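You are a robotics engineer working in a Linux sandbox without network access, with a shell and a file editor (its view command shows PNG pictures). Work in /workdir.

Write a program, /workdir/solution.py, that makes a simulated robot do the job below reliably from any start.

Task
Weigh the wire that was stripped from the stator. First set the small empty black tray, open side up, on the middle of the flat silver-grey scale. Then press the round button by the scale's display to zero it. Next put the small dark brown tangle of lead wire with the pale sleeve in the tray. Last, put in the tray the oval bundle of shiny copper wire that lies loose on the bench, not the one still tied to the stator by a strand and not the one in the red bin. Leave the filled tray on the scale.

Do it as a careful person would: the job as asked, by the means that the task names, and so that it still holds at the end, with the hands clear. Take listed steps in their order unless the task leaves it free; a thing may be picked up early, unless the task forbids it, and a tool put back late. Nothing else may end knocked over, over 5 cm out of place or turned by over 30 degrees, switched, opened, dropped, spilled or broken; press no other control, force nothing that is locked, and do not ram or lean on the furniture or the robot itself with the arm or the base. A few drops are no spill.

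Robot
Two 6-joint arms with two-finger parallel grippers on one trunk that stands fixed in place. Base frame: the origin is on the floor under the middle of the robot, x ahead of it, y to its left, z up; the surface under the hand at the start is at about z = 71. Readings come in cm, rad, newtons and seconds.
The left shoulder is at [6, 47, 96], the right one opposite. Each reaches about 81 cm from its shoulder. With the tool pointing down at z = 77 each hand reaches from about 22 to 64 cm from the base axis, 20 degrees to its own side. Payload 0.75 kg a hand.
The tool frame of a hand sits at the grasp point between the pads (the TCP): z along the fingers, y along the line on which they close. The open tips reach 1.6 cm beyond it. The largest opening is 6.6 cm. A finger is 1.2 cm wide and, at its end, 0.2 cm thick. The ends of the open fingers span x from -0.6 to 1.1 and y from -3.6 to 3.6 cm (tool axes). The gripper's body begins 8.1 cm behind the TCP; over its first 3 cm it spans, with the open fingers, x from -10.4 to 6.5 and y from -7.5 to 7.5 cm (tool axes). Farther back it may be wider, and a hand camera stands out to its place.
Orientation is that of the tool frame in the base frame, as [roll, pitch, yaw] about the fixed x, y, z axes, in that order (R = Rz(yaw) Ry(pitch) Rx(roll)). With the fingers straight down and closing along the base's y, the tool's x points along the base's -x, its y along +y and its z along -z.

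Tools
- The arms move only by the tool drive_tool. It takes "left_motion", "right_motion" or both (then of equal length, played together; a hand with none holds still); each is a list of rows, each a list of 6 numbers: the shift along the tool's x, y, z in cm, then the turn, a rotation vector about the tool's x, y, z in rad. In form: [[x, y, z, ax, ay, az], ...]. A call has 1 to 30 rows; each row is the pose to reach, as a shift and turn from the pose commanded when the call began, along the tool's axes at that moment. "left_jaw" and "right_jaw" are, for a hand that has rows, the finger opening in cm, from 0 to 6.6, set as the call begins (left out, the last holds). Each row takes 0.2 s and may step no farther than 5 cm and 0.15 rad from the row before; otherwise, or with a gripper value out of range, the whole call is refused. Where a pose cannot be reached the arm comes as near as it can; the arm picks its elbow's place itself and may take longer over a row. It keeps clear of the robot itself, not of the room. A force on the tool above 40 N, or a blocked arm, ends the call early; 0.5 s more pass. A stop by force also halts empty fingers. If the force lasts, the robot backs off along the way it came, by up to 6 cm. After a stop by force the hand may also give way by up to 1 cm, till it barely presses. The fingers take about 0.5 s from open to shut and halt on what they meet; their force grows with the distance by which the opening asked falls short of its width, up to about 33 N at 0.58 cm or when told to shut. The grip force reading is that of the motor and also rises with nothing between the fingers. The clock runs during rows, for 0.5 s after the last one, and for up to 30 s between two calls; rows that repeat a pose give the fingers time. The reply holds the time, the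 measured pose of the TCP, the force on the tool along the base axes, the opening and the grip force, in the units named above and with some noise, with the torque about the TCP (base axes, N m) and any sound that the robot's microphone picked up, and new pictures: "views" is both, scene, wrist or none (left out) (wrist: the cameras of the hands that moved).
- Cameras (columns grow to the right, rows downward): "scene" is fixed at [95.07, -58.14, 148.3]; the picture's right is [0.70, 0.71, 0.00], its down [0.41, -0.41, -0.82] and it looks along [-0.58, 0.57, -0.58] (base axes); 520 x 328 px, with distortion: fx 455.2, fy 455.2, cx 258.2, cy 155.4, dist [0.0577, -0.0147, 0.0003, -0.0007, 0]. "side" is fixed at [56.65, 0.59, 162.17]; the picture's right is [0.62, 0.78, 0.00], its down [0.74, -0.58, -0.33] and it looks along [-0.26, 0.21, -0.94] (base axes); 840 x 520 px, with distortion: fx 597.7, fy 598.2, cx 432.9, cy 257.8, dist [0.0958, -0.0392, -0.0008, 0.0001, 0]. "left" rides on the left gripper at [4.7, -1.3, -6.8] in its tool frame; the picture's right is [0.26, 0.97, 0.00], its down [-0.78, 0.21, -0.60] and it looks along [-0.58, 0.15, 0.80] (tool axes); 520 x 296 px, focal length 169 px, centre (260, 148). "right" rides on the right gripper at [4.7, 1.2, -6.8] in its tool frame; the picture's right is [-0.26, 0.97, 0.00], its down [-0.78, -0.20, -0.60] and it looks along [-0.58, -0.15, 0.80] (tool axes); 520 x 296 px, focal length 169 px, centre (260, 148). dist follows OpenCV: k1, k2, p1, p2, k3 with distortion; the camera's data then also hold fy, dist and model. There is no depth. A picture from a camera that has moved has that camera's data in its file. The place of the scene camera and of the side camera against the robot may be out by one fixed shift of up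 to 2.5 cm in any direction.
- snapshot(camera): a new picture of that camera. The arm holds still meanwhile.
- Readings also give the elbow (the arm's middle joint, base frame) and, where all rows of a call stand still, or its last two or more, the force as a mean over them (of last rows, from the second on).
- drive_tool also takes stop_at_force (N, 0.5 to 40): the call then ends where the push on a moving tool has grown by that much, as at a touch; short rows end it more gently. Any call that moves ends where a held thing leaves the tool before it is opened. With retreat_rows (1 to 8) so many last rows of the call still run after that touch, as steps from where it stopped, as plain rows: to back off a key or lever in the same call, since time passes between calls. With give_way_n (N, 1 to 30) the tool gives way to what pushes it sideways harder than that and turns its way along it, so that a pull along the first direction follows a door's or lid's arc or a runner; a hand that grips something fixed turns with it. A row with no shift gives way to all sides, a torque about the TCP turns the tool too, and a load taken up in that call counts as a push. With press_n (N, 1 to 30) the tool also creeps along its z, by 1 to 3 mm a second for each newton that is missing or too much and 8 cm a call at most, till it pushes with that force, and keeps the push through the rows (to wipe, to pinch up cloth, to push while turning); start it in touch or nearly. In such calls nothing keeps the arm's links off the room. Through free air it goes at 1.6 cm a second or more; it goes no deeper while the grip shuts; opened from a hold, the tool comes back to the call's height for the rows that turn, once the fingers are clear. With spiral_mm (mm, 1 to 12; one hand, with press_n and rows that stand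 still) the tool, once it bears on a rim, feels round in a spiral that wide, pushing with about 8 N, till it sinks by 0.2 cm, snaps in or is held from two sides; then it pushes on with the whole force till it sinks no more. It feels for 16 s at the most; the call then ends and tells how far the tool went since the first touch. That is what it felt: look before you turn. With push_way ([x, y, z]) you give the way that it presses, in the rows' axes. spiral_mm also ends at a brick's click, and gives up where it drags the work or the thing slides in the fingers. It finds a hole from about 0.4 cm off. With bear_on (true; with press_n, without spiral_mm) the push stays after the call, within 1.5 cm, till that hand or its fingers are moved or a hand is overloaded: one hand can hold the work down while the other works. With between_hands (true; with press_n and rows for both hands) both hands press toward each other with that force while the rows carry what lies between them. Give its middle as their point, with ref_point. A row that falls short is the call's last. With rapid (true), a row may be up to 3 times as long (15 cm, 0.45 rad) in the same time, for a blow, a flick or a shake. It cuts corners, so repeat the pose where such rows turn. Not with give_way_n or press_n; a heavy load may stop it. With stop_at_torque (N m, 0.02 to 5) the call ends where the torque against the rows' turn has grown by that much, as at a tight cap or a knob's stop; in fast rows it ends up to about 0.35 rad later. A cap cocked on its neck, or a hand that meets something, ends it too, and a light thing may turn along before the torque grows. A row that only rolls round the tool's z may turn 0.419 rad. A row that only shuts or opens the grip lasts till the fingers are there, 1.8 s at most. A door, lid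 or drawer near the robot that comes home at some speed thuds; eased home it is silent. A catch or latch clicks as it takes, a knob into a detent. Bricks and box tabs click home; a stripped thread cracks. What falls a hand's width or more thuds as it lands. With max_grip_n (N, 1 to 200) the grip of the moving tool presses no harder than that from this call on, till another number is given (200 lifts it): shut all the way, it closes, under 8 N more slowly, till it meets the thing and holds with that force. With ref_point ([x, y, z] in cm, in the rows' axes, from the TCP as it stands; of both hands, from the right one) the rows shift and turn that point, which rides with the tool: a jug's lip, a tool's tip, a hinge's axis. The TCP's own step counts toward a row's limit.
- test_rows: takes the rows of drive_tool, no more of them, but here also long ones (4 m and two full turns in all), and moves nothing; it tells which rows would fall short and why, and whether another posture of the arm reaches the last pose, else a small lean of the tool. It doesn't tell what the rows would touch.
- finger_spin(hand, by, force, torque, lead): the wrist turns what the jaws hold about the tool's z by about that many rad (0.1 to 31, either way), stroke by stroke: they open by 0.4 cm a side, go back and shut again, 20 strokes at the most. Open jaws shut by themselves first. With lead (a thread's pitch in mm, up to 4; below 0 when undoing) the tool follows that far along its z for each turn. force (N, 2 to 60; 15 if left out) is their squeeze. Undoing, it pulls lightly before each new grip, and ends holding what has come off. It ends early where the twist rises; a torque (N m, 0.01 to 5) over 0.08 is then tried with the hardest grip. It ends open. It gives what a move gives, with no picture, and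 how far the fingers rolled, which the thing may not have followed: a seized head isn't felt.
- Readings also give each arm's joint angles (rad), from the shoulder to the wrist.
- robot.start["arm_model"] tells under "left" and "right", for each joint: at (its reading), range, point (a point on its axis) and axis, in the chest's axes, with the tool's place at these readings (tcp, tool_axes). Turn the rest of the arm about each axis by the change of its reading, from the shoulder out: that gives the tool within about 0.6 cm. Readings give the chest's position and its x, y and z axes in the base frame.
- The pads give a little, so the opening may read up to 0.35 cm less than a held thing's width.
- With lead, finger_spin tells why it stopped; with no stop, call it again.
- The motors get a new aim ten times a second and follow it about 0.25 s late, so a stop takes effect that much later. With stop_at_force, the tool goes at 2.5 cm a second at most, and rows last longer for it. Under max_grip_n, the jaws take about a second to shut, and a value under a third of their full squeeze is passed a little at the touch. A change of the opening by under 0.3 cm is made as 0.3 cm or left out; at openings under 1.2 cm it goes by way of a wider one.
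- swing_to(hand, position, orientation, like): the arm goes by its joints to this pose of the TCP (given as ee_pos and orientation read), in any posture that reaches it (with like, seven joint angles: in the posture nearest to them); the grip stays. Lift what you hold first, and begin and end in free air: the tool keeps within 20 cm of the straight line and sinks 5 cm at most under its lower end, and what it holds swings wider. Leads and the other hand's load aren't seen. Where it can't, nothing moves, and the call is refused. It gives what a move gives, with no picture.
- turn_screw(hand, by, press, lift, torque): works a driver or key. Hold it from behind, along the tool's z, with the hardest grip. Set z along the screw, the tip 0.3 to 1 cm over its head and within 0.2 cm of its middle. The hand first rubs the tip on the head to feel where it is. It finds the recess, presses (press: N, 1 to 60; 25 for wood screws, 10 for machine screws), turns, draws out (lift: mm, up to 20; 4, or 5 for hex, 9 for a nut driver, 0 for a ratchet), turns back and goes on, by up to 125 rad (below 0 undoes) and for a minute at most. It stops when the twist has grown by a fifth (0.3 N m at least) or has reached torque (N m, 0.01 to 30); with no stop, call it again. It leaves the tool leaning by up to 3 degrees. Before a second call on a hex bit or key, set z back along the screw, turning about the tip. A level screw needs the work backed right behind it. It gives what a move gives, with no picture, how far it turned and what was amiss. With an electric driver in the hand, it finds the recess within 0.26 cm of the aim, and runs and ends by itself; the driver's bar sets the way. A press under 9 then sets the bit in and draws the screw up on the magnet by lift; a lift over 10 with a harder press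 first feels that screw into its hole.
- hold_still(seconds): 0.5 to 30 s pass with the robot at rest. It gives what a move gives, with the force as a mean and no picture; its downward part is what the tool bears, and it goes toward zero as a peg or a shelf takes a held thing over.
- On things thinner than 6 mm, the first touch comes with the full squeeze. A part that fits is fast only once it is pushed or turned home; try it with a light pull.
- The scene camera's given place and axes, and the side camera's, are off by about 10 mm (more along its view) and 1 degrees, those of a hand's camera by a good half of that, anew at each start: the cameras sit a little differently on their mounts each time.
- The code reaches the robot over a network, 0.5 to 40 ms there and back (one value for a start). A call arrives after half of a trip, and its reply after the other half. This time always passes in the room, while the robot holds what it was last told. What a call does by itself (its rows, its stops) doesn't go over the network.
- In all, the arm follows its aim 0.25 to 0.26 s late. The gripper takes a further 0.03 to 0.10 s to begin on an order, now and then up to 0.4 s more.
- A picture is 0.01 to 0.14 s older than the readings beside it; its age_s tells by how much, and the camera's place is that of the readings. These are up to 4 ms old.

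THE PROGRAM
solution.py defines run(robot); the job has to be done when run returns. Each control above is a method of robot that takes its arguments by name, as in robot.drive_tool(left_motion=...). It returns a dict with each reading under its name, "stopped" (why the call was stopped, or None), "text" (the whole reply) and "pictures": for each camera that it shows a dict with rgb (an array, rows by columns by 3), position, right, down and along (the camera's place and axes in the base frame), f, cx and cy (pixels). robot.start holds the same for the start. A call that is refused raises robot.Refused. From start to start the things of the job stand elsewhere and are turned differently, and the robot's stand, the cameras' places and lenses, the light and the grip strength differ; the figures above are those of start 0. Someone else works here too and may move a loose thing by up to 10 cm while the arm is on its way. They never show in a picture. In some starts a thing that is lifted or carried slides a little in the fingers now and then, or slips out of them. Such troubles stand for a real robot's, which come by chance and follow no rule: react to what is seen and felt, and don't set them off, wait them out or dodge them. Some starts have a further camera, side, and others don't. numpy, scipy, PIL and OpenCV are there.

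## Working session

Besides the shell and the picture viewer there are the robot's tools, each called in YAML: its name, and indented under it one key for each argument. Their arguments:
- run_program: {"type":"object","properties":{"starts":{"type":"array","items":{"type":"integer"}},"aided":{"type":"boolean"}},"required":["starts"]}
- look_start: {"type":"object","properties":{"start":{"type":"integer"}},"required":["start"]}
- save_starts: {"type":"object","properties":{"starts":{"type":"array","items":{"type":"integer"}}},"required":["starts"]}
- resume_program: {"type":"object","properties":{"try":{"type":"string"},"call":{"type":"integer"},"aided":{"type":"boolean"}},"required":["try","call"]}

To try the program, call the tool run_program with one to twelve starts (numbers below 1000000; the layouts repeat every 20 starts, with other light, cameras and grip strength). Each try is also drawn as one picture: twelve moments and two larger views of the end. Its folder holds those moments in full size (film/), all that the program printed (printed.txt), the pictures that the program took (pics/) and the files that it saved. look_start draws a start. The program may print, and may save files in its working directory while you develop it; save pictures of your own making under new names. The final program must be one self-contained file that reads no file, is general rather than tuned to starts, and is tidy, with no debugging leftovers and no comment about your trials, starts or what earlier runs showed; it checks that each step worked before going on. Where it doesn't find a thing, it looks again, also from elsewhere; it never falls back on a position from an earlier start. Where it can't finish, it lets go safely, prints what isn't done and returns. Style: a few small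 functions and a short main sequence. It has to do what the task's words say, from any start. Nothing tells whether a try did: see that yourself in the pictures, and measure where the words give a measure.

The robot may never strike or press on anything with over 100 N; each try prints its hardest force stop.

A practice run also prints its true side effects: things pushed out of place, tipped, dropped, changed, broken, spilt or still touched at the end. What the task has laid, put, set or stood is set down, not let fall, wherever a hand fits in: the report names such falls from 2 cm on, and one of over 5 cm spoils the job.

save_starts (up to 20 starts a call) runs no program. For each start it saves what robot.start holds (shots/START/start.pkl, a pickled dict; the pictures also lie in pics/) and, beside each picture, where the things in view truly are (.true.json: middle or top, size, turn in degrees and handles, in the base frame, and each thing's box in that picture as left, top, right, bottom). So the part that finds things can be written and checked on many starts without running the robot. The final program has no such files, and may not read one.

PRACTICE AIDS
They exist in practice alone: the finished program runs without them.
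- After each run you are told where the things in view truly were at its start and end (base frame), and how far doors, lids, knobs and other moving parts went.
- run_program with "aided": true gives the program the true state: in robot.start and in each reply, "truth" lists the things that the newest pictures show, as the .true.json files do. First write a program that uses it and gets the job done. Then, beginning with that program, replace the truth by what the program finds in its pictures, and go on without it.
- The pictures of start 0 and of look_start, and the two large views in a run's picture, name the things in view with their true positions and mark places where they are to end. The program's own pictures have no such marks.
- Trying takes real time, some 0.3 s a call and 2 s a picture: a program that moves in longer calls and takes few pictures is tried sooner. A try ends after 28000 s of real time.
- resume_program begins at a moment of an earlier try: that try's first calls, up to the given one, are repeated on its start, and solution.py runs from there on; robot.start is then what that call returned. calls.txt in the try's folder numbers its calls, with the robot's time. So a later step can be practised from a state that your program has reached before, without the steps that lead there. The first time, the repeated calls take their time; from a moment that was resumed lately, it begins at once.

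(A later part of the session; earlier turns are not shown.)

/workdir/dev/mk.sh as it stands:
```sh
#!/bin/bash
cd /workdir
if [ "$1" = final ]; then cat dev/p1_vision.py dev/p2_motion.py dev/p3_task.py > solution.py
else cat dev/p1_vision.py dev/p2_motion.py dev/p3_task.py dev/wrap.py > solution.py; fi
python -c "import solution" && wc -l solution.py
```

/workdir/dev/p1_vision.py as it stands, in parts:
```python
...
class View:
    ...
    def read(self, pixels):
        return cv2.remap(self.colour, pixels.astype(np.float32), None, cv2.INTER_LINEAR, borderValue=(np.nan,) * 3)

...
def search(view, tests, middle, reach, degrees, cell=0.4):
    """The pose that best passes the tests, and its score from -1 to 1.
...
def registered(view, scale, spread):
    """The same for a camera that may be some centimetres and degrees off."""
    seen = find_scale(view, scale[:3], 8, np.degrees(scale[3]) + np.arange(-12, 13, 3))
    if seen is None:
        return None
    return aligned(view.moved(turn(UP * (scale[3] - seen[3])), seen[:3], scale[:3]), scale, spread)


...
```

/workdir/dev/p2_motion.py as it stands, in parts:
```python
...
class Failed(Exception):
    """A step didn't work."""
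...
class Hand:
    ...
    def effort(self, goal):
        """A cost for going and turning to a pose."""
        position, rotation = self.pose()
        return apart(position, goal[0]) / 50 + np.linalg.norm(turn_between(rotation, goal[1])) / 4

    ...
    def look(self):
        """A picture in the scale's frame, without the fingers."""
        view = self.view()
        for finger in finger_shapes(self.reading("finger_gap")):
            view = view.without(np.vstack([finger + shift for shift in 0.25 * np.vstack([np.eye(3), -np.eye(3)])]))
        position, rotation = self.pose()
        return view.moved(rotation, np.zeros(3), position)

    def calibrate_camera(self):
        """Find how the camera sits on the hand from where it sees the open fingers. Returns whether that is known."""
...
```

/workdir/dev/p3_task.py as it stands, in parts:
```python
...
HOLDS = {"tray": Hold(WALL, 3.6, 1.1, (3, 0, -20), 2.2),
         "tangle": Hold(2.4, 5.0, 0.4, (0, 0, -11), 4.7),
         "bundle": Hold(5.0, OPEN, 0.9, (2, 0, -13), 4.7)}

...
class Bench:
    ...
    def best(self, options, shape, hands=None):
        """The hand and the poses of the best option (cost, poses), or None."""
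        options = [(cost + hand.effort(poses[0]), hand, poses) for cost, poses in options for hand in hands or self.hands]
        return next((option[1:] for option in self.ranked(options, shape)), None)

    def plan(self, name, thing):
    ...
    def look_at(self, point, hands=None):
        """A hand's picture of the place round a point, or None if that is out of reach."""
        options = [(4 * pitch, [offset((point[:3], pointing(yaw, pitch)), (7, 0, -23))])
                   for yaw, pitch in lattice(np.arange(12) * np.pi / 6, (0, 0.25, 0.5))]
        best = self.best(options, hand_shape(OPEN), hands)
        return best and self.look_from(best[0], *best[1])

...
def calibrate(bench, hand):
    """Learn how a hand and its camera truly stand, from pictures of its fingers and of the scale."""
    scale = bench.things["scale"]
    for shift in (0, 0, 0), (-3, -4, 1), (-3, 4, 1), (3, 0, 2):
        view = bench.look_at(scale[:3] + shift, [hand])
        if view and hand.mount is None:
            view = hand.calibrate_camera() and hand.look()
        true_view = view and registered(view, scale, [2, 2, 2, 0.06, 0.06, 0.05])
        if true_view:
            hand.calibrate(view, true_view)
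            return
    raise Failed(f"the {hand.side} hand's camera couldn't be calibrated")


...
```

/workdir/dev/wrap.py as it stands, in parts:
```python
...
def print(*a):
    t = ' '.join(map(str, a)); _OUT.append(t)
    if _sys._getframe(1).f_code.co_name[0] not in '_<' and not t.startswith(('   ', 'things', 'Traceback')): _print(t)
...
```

```bash
cd /workdir; python - <<'E'
s=open('dev/p3_task.py').read()
s=s.replace('''        options = [(cost + hand.effort(poses[0]), hand, poses) for cost, poses in options for hand in hands or self.hands]
''','''        options = [(cost + hand.effort(poses[0]), hand, poses)
                   for cost, poses in options for hand in hands or self.hands]
''')
a=s.index('    for shift in (0, 0, 0), (-3'); b=s.index('''    raise Failed(f"the {hand.side} hand's camera''')
s=s[:a]+'''    for shift in (0, 0, 0), (-3, -4, 1), (-3, 4, 1), (3, 0, 2):
        if bench.look_at(scale[:3] + shift, [hand]) and hand.calibrate_camera():
            view = hand.look()
            true_view = registered(view, scale, [2, 2, 2, 0.06, 0.06, 0.05])
            if true_view:
                hand.calibrate(view, true_view)
                return
'''+s[b:]
open('dev/p3_task.py','w').write(s)
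E
dev/mk.sh
```

```text
966 solution.py
```

run_program:
  starts: [414]
  aided: true

```text
start 414: the program ran to its end; ended at 151 s after 76 calls; force stops 0; side effects: none; picture: runs/012_start414/film.png
truly, at the start (base frame, cm): small tray middle [41.2, -19.2, 72.5], turned 103.0 degrees; scrap scale pan top [42.8, 8.0, 72.8], turned -90.0 degrees; scrap scale tare button middle [32.4, 2.5, 72.9], slid to -0.0 (shut 0.0, open 0.2); lead wire tangle middle [45.2, 43.6, 72.2], turned -170.0 degrees; finished copper bundle middle [43.3, 27.7, 73.3], turned -89.0 degrees; terminal winding frame middle [31.6, 33.1, 79.2], turned -53.0 degrees; nearly stripped stator middle [28.3, 30.6, 79.1], turned -53.0 degrees; spring clip middle [56.3, -14.2, 72.6], turned -60.0 degrees; plain winding frame middle [25.0, 28.1, 79.1], turned -53.0 degrees; copper wire middle [30.7, 24.3, 77.1]; scrap scale middle [41.0, 8.0, 71.9], turned -90.0 degrees; long bolt middle [26.6, -36.2, 71.4], turned 132.0 degrees; plywood board middle [62.6, 7.3, 71.6], turned -89.0 degrees; copper wire ball middle [17.1, 18.7, 72.8], turned -62.0 degrees; broken plastic piece middle [59.4, 23.8, 72.8], turned -80.0 degrees; broken plastic piece middle [62.6, 14.6, 72.8], turned 50.0 degrees
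truly, at the end (base frame, cm): small tray middle [43.0, 7.9, 74.3], turned 90.0 degrees; scrap scale pan top [42.8, 8.0, 72.8], turned -90.0 degrees; scrap scale tare button middle [32.4, 2.5, 72.9], slid to -0.0 (shut 0.0, open 0.2); lead wire tangle middle [45.2, 11.6, 74.4], turned 45.0 degrees; finished copper bundle middle [41.4, 7.3, 75.5], turned 135.0 degrees; terminal winding frame middle [31.6, 33.1, 79.2], turned -53.0 degrees; nearly stripped stator middle [28.3, 30.6, 79.1], turned -53.0 degrees; plain winding frame middle [25.0, 28.1, 79.1], turned -53.0 degrees; copper wire middle [30.7, 24.3, 77.1]; long bolt middle [26.6, -36.2, 71.4], turned 132.0 degrees; pliers handle middle [51.8, -51.2, 72.1], turned to 0.0 degrees (shut 0.0, open 32.0); combination pliers middle [56.5, -52.2, 72.0], turned -138.0 degrees; copper wire ball middle [17.1, 18.7, 72.8], turned -62.0 degrees; copper bin middle [27.0, -75.5, 75.2], turned -90.0 degrees; finished copper bundle middle [25.0, -76.0, 73.7], turned -105.0 degrees; broken plastic piece middle [59.4, 23.8, 72.8], turned -80.0 degrees
truly, parts that move: scrap scale tare button slides from 0 (shut) to 2 (open) mm: -0 at the start, -0 to 2 on the way, -0 at the end; pliers handle turns from 0 (shut) to 32 (open) degrees: 0 at the start, 0 to 0 on the way, 0 at the end
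Done.
```

```bash
cd /workdir; cut -c1-200 runs/012_start414/out.txt
```

```text
camera left True [-0.27  0.19  0.39 -0.01  0.    0.01]
camera right True [ 0.46  0.18 -0.43 -0.02  0.    0.01]
#3 t2 l persist/survey/sightings/park/travel 7 to [ 33.    44.65 102.  ] err [-0.07  0.07  0.  ] deg [-0.2 -0.2 -0.2] F [13.9 -2.5  6.3] gap 6.6
#4 t6 r persist/survey/sightings/park/travel 12 to [ 33.   -44.65 102.  ] err [-0.14  0.03 -0.11] deg [ 0.8 -0.2 -0. ] F [11.3  2.2  3.4] gap 6.6
find scale persist/survey/sightings [40.3   9.75 72.8  -0.29]
#6 t10 r persist/survey/calibrate/look_at/look_from/travel 18 to [29.5   3.52 93.35] err [ 0.22 -0.24 -0.93] deg [-1.5  0.2 -0.1] F [ -8.3 -21.8  -3.7] gap 6.6
camera right True [ 0.46  0.18 -0.43 -0.02  0.    0.01]
calibrated right [-1.06  1.75  0.02] [ 1.56 -0.04 -3.05]
#9 t15 r persist/survey/calibrate/look_at/look_from/park/travel 18 to [ 31.94 -42.9  102.02] err [-0.18 -0.17 -0.09] deg [ 1.5 -0.5  0.2] F [-1.7  0.1 -8.2] gap 6.6
#10 t18 l persist/survey/calibrate/look_at/look_from/travel 13 to [33.3   9.75 95.8 ] err [ 0.12  0.01 -0.55] deg [ 0.7  0.4 -0.2] F [-12.2  17.9  -4.6] gap 6.6
camera left True [-0.27  0.19  0.39 -0.01  0.    0.01]
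calibrated left [-0.51  2.09  0.21] [ 0.87  2.28 -2.52]
#13 t22 l persist/survey/park/travel 13 to [ 32.49  46.74 102.21] err [-0.27 -0.11  0.15] deg [-1.2 -0.3  0.6] F [ 4.9 -2.1 -6.8] gap 6.6
find stator persist/survey [ 26.8  33.   71.  132. ]
find tray persist/survey [ 40.78 -17.52  71.   103.23]
find tangle persist/survey [  45.11   44.89   71.   -177.58]
find bundle persist/survey [42.75 29.46 71.   92.24]
#16 t25 l persist/survey/look_at/look_from/travel 7 to [ 19.8  33.  106. ] err [ 0.09  0.2  -0.39] deg [ 0.9 -0.1 -0.2] F [-4.4  7.9 -7.5] gap 6.6
find stator persist/survey [ 28.6  33.   71.  132. ]
plan tray right pick [ 42.71 -24.58  73.68] z [ 0.24  0.06 -0.97] x [-0.94 -0.22 -0.25] place [42.33  2.43 75.48] z [ 0.25 -0.   -0.97] x [-0.97  0.   -0.25]
#18 t28 l persist/put/approach/look_from/park/travel 7 to [ 32.49  46.74 102.21] err [-0.02 -0.2  -0.06] deg [-0.7  0.7 -0.1] F [-13.3   0.2  -5.2] gap 6.6
#19 t31 r persist/put/approach/look_from/travel 10 to [ 33.13 -19.32  89.64] err [ 0.1  -0.13 -0.5 ] deg [-1.1  0.5 -0.2] F [-7.4 -9.   1.2] gap 6.6
find tray persist/put/approach [ 40.31 -17.48  71.   103.08]
#21 grip 3.6 -> 3.6 0.1
#22 t36 r persist/put/carry/move 12 to [ 41.01 -24.82  78.52] err [0.   0.19 0.03] deg [ 0.5  0.1 -0.2] F [-9.5 -4.5  5.1] gap 3.6
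#23 t38 r persist/put/carry/touch 9 to [ 42.22 -24.54  73.68] err [-0.04  0.06 -0.02] deg [-0.1  0.2  0.1] F [-9.5 -5.2  7. ] gap 3.6
#24 grip 0.0 -> 0.34 32.9
   TRUTH small tray [41.1, -19.4, 76.1] 103.0 1
#25 t42 r persist/put/carry/move 4 to [ 42.22 -24.54  77.68] err [-0.08 -0.04 -0.33] deg [-0.2  0.3  0.1] F [ 10.3   7.9 -12.2] gap 0.32
   TRUTH small tray [43.2, 7.8, 76.0] 90.0 1
#26 t44 r persist/put/carry/set_down/travel 10 to [42.33  2.43 77.68] err [ 0.25 -0.22 -0.29] deg [-0.6 -0.1  0.2] F [-16.5 -26.2   1.5] gap 0.34
   TRUTH small tray [42.9, 7.9, 76.1] 90.0 1
#27 t45 r persist/put/carry/set_down/move 1 to [42.33  2.43 77.68] err [-0.05 -0.03 -0.22] deg [-0.5  0.  -0.2] F [16.2 23.8 -6.7] gap 0.34
   TRUTH small tray [42.8, 8.1, 74.4] 90.0 1
#28 t47 r persist/put/carry/set_down/touch 4 to [42.33  2.43 75.38] err [-0.15  0.07  0.3 ] deg [0.1 0.  0.1] F [ -6.6 -10.4   4.3] gap 0.34
#29 grip 2.0 -> 2.04 0.0
#30 t51 r persist/put/carry/let_go/move 6 to [42.19  2.53 82.67] err [-0.1   0.04 -0.08] deg [-0.2 -0.1 -0.3] F [-2.1 -3.9 -9.5] gap 2.04
#31 t55 r persist/put/inspect/look_at/look_from/park/travel 18 to [ 31.94 -42.9  102.02] err [-0.03 -0.26  0.04] deg [ 2.2 -1.2  0. ] F [ 3.2  2.2 -7.5] gap 2.04
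#32 t59 l persist/put/inspect/look_at/look_from/travel 14 to [35.1   9.74 95.8 ] err [ 0.09  0.07 -0.49] deg [ 0.7 -0.7  0.2] F [-11.5  17.2  -3.6] gap 6.6
find scale persist/put/inspect [ 40.28   9.63  72.8  359.65]
find tray persist/put/inspect [42.05  9.66 72.8  89.62]
find tangle persist/put/inspect None
find bundle persist/put/inspect None
#34 t62 l persist/tare/view_display/look_from/travel 6 to [32.09  4.29 82.57] err [ 0.03  0.07 -0.09] deg [0.5 0.1 0.1] F [-11.2  18.2   3.2] gap 6.6
calibrated left [-0.36  2.3  -0.1 ] [ 1.61  2.23 -2.12]
#36 grip 0.0 -> 0.0 25.8
#37 t66 l persist/tare/move 5 to [32.09  4.29 76.57] err [ 0.06 -0.05  0.43] deg [-0.2 -0.1  0. ] F [ 3.8 -4.9  5. ] gap 0.0
#38 t66 l persist/tare/move 1 to [32.09  4.29 76.57] err [ 0.05  0.04 -0.04] deg [-0.2 -0.2 -0.1] F [ 4.3 -5.4  5.3] gap 0.0
   #39 STOP None HEARD click
#39 t68 l persist/tare/touch 5 to [32.09  4.29 73.67] err [-0.    0.13  0.75] deg [ 0.2 -0.1 -0.2] F [-13.5  23.   18.6] gap 0.0
#40 t71 l persist/tare/move 8 to [32.09  4.29 82.57] err [-0.02  0.21 -0.69] deg [1.  0.3 0.1] F [-0.9  3.5 -9.1] gap 0.0
#41 t72 l persist/tare/view_display/look_from/travel 1 to [32.09  4.29 82.57] err [-0.   -0.1   0.15] deg [-0.1  0.1 -0.1] F [ 12.8 -21.2  -3.9] gap 0.0
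#42 grip 6.6 -> 6.56 0.1
calibrated left [-0.25  2.22 -0.14] [ 1.85  2.75 -2.21]
plan tangle left pick [45.69 44.92 72.77] z [-0.25 -0.01 -0.97] x [-0.97 -0.04  0.25] place [44.46 12.84 74.95] z [ 0.18  0.17 -0.97] x [0.69 0.68 0.25]
#44 t79 l persist/put/approach/look_from/travel 20 to [47.83 45.01 81.66] err [-0.13 -0.53 -0.49] deg [-1.7  0.5 -0.3] F [20.6 -1.9 -5.6] gap 6.56
find tangle persist/put/approach [  44.76   46.52   71.   -176.44]
#46 grip 5.0 -> 4.96 0.1
#47 t83 l persist/put/carry/move 4 to [46.57 46.64 77.61] err [ 0.21 -0.14  0.28] deg [-0.5 -0.2  0. ] F [ 4.4 -0.5  6. ] gap 4.96
#48 t85 l persist/put/carry/touch 9 to [45.34 46.56 72.77] err [0.09 0.23 0.04] deg [ 0.1 -0.2  0.2] F [5.2 0.2 4.7] gap 4.96
   TRUTH lead wire tangle [45.1, 44.3, 72.2] -176.0 0
#49 grip 0.0 -> 2.11 32.9
   TRUTH lead wire tangle [45.1, 44.2, 78.4] -176.0 0
#50 t89 l persist/put/carry/move 6 to [45.34 46.56 79.27] err [-0.01  0.08 -0.25] deg [0.  0.1 0. ] F [ 0.  -1.  -9.1] gap 2.11
   TRUTH lead wire tangle [45.5, 12.4, 77.6] 46.0 2
#52 t97 l persist/put/carry/set_down/travel 30 to [44.46 12.84 79.27] err [ 0.21  0.51 -0.82] deg [ 1.7 -0.1  0.4] F [ 8.1 -8.5 -7.2] gap 2.07
   TRUTH lead wire tangle [45.2, 11.6, 78.4] 45.0 2
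#53 t98 l persist/put/carry/set_down/move 1 to [44.46 12.84 79.27] err [-0.01 -0.12  0.09] deg [ 0.  -0.1 -0.2] F [ 17.5 -18.2  -5.8] gap 2.07
   TRUTH lead wire tangle [45.0, 11.8, 74.4] 45.0 2
#54 t100 l persist/put/carry/set_down/touch 8 to [44.46 12.84 74.85] err [-0.22 -0.03  0.46] deg [-0.2 -0.1 -0.1] F [-7.1  8.4  5.5] gap 2.07
#55 grip 3.27 -> 3.28 0.0
#56 t104 l persist/put/carry/let_go/move 6 to [44.18 12.86 82.15] err [-0.24  0.15 -0.08] deg [0.  0.5 0.3] F [-3.4  3.7 -9.4] gap 3.28
#57 t106 l persist/put/inspect/look_at/look_from/travel 6 to [45.6  15.81 95.8 ] err [-0.2  -0.06  0.14] deg [-0.3 -0.2 -0.5] F [ -2.3   0.4 -10.1] gap 3.28
#58 grip 6.6 -> 6.58 0.1
find scale persist/put/inspect None
find tray persist/put/inspect [42.21 10.4  72.8  90.36]
find tangle persist/put/inspect [  44.5    14.33   73.18 -143.37]
find bundle persist/put/inspect None
plan bundle left pick [42.82 29.89 73.69] z [-0.39 -0.02 -0.92] x [ 0.04 -1.    0.  ] place [41.17  8.04 75.87] z [ 0.27  0.28 -0.92] x [-0.71  0.7   0.  ]
#61 t121 l persist/put/approach/look_from/travel 46 to [47.89 27.66 82.97] err [ 0.13 -0.24  0.48] deg [-1.  -0.1 -0.1] F [-17.    6.6   1.8] gap 6.58
find bundle persist/put/approach [42.63 30.49 71.   93.41]
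#63 grip 6.6 -> 6.58 0.0
#64 t124 l persist/put/carry/move 6 to [44.63 31.03 78.3 ] err [ 0.01  0.02 -0.12] deg [0.2 0.2 0.4] F [20.1 -8.7 -7.5] gap 6.58
#65 t126 l persist/put/carry/touch 8 to [42.69 30.91 73.69] err [0.11 0.05 0.17] deg [-0.2 -0.1  0.2] F [ 5.  -1.5  4.9] gap 6.58
   TRUTH finished copper bundle [42.8, 27.6, 73.4] -87.0 6
#66 grip 0.0 -> 5.12 32.5
   TRUTH finished copper bundle [42.5, 27.6, 79.4] -87.0 6
#67 t130 l persist/put/carry/move 6 to [42.69 30.91 80.19] err [-0.11  0.11 -0.29] deg [ 0.4  0.2 -0.1] F [ -3.1   2.1 -10. ] gap 5.12
   TRUTH finished copper bundle [41.5, 8.2, 78.4] 136.0 14
#69 t138 l persist/put/carry/set_down/travel 30 to [41.17  8.04 80.19] err [ 0.16  0.32 -0.46] deg [ 1.  -0.2  0.3] F [ 16.6 -24.8  -8.3] gap 4.9
   TRUTH finished copper bundle [41.2, 7.9, 78.8] 135.0 15
#70 t139 l persist/put/carry/set_down/move 1 to [41.17  8.04 80.19] err [-0.12  0.02 -0.05] deg [-0.  -0.  -0.2] F [ 16.5 -24.3  -7.8] gap 4.9
   TRUTH finished copper bundle [41.5, 7.6, 75.8] 135.0 15
#71 t141 l persist/put/carry/set_down/touch 7 to [41.17  8.04 75.77] err [ 0.08 -0.36  1.31] deg [-0.7 -0.6 -0.5] F [-12.1  19.9   9.6] gap 4.9
   TRUTH finished copper bundle [41.2, 7.1, 75.5] 135.0 1
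#72 grip 6.1 -> 6.1 0.0
#73 t145 l persist/put/carry/let_go/move 7 to [41.25  7.74 83.79] err [0.  0.  0.2] deg [-0.2 -0.  -0.2] F [-0.4  2.8 -9.3] gap 6.1
#74 t147 l persist/put/inspect/look_at/look_from/travel 6 to [36.04 13.24 95.8 ] err [0.18 0.03 0.53] deg [-0.4 -0.3 -0. ] F [ 12.6 -17.1   1.5] gap 6.1
find scale persist/put/inspect [40.44 10.4  72.8   0.33]
find tray persist/put/inspect [42.3  10.25 72.8  90.4 ]
find tangle persist/put/inspect [  44.34   14.21   73.18 -137.55]
find bundle persist/put/inspect [ 40.57   9.68  73.18 134.48]
#76 t151 l persist/park/travel 13 to [ 32.75  46.87 101.86] err [-0.26 -0.12 -0.04] deg [-1.5 -0.2 -0.1] F [14.1 -2.9  3.5] gap 6.1
Done.
things {'bench': array([ 0.,  0., 71.,  0.]), 'plinth': array([-0.51,  2.09, 71.  ,  0.  ]), 'scale': array([40.3 ,  9.75, 72.8 , -0.29]), 'stator': array([ 28.6,  33. ,  71. , 132. ]), 'tray': array(
```

View /workdir/runs/012_start414/film.png

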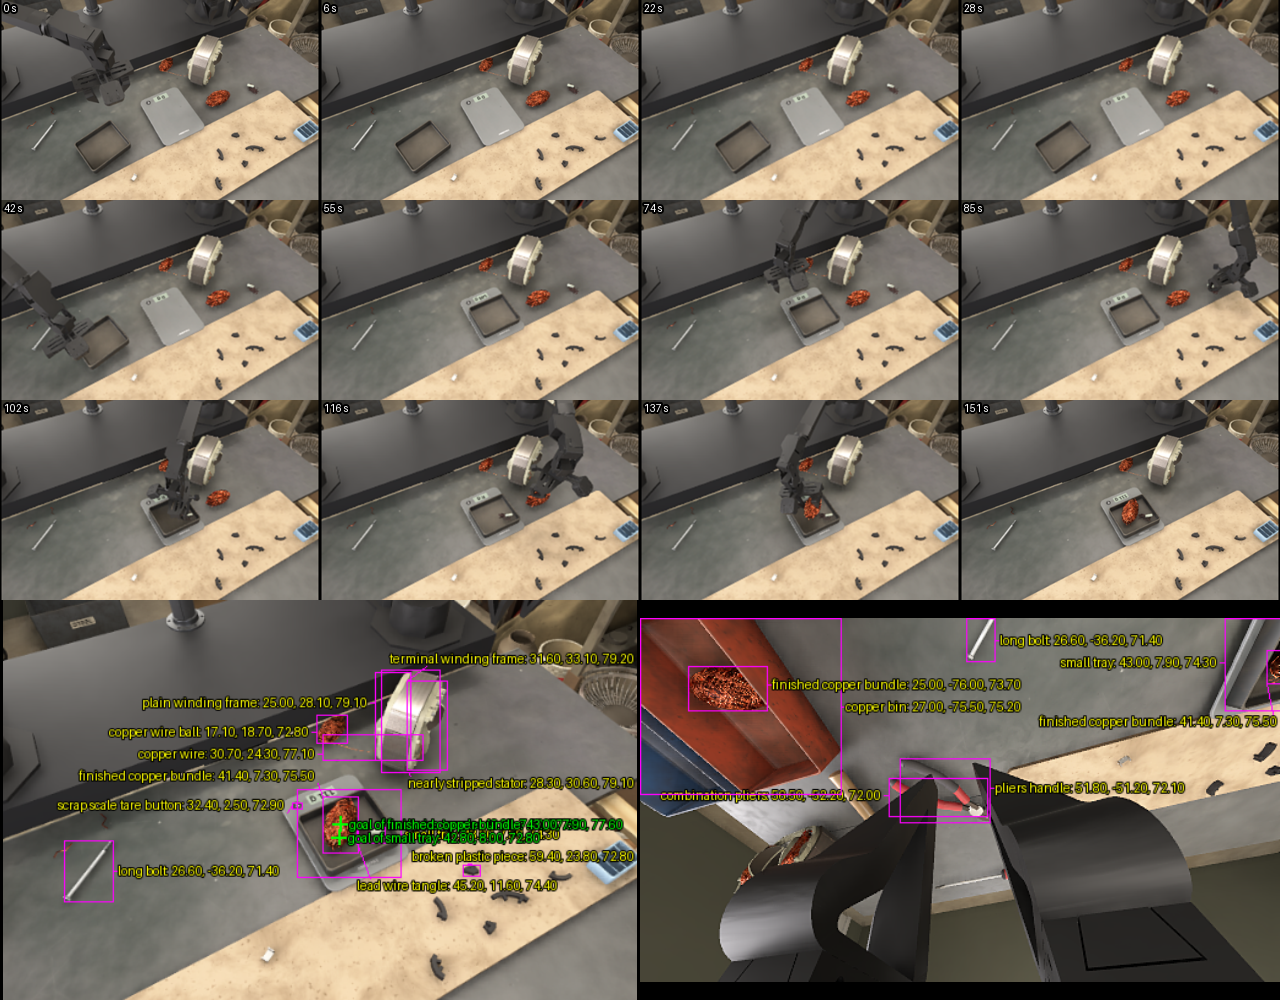

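```bash
cd /workdir; sed -i 's/(0, 0, -11), 4.7)/(0, 0, -11), 5.1)/; s/(2, 0, -13), 4.7)/(2, 0, -13), 5.1)/' dev/p3_task.py; dev/mk.sh; cat > dev/ev.py <<'E'
import sys,glob,re
for d in sorted(sum([glob.glob(f'runs/{a}*') for a in sys.argv[1:]],[])):
    try: L=open(d+'/out.txt').read().split('\n')
    except OSError: continue
    out=[];tm=0;errs=[]
    for l in L:
        w=l.split()
        if l.startswith('find') and l.endswith('None'):
            if not (w[2].endswith('inspect') and w[1]!='tray'): out.append(w[1]+'@'+w[2].split('/')[-1]+'=None')
        elif l.startswith('find') and w[2].endswith('sightings') and w[1]!='scale': out.append(w[1]+'@sight')
        elif 'STOP' in l and 'None HEARD click' not in l: out.append(l.strip()[:50]+'..'+l[-14:])
        elif l.startswith('camera') and 'False' in l: out.append(l[:18])
        elif l.startswith('plan'): out.append('P'+w[1][:3]+(w[2][0] if len(w)>2 else ''))
        elif l.startswith('#') and len(w)>3 and w[3].endswith('touch') and 'tare' not in l:
            e=[float(x) for x in re.search(r'err \[([^]]*)',l).group(1).split()]
            if max(map(abs,e))>.8: out.append(f"{w[0]}{w[3].split('/')[-2]}err{e}")
        elif not re.match(r'#|find|plan|camera|calibrated|things|   |$',l): out.append(l[:110])
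    print(d[5:],'|',' ; '.join(out))
E
```

```text
966 solution.py
```

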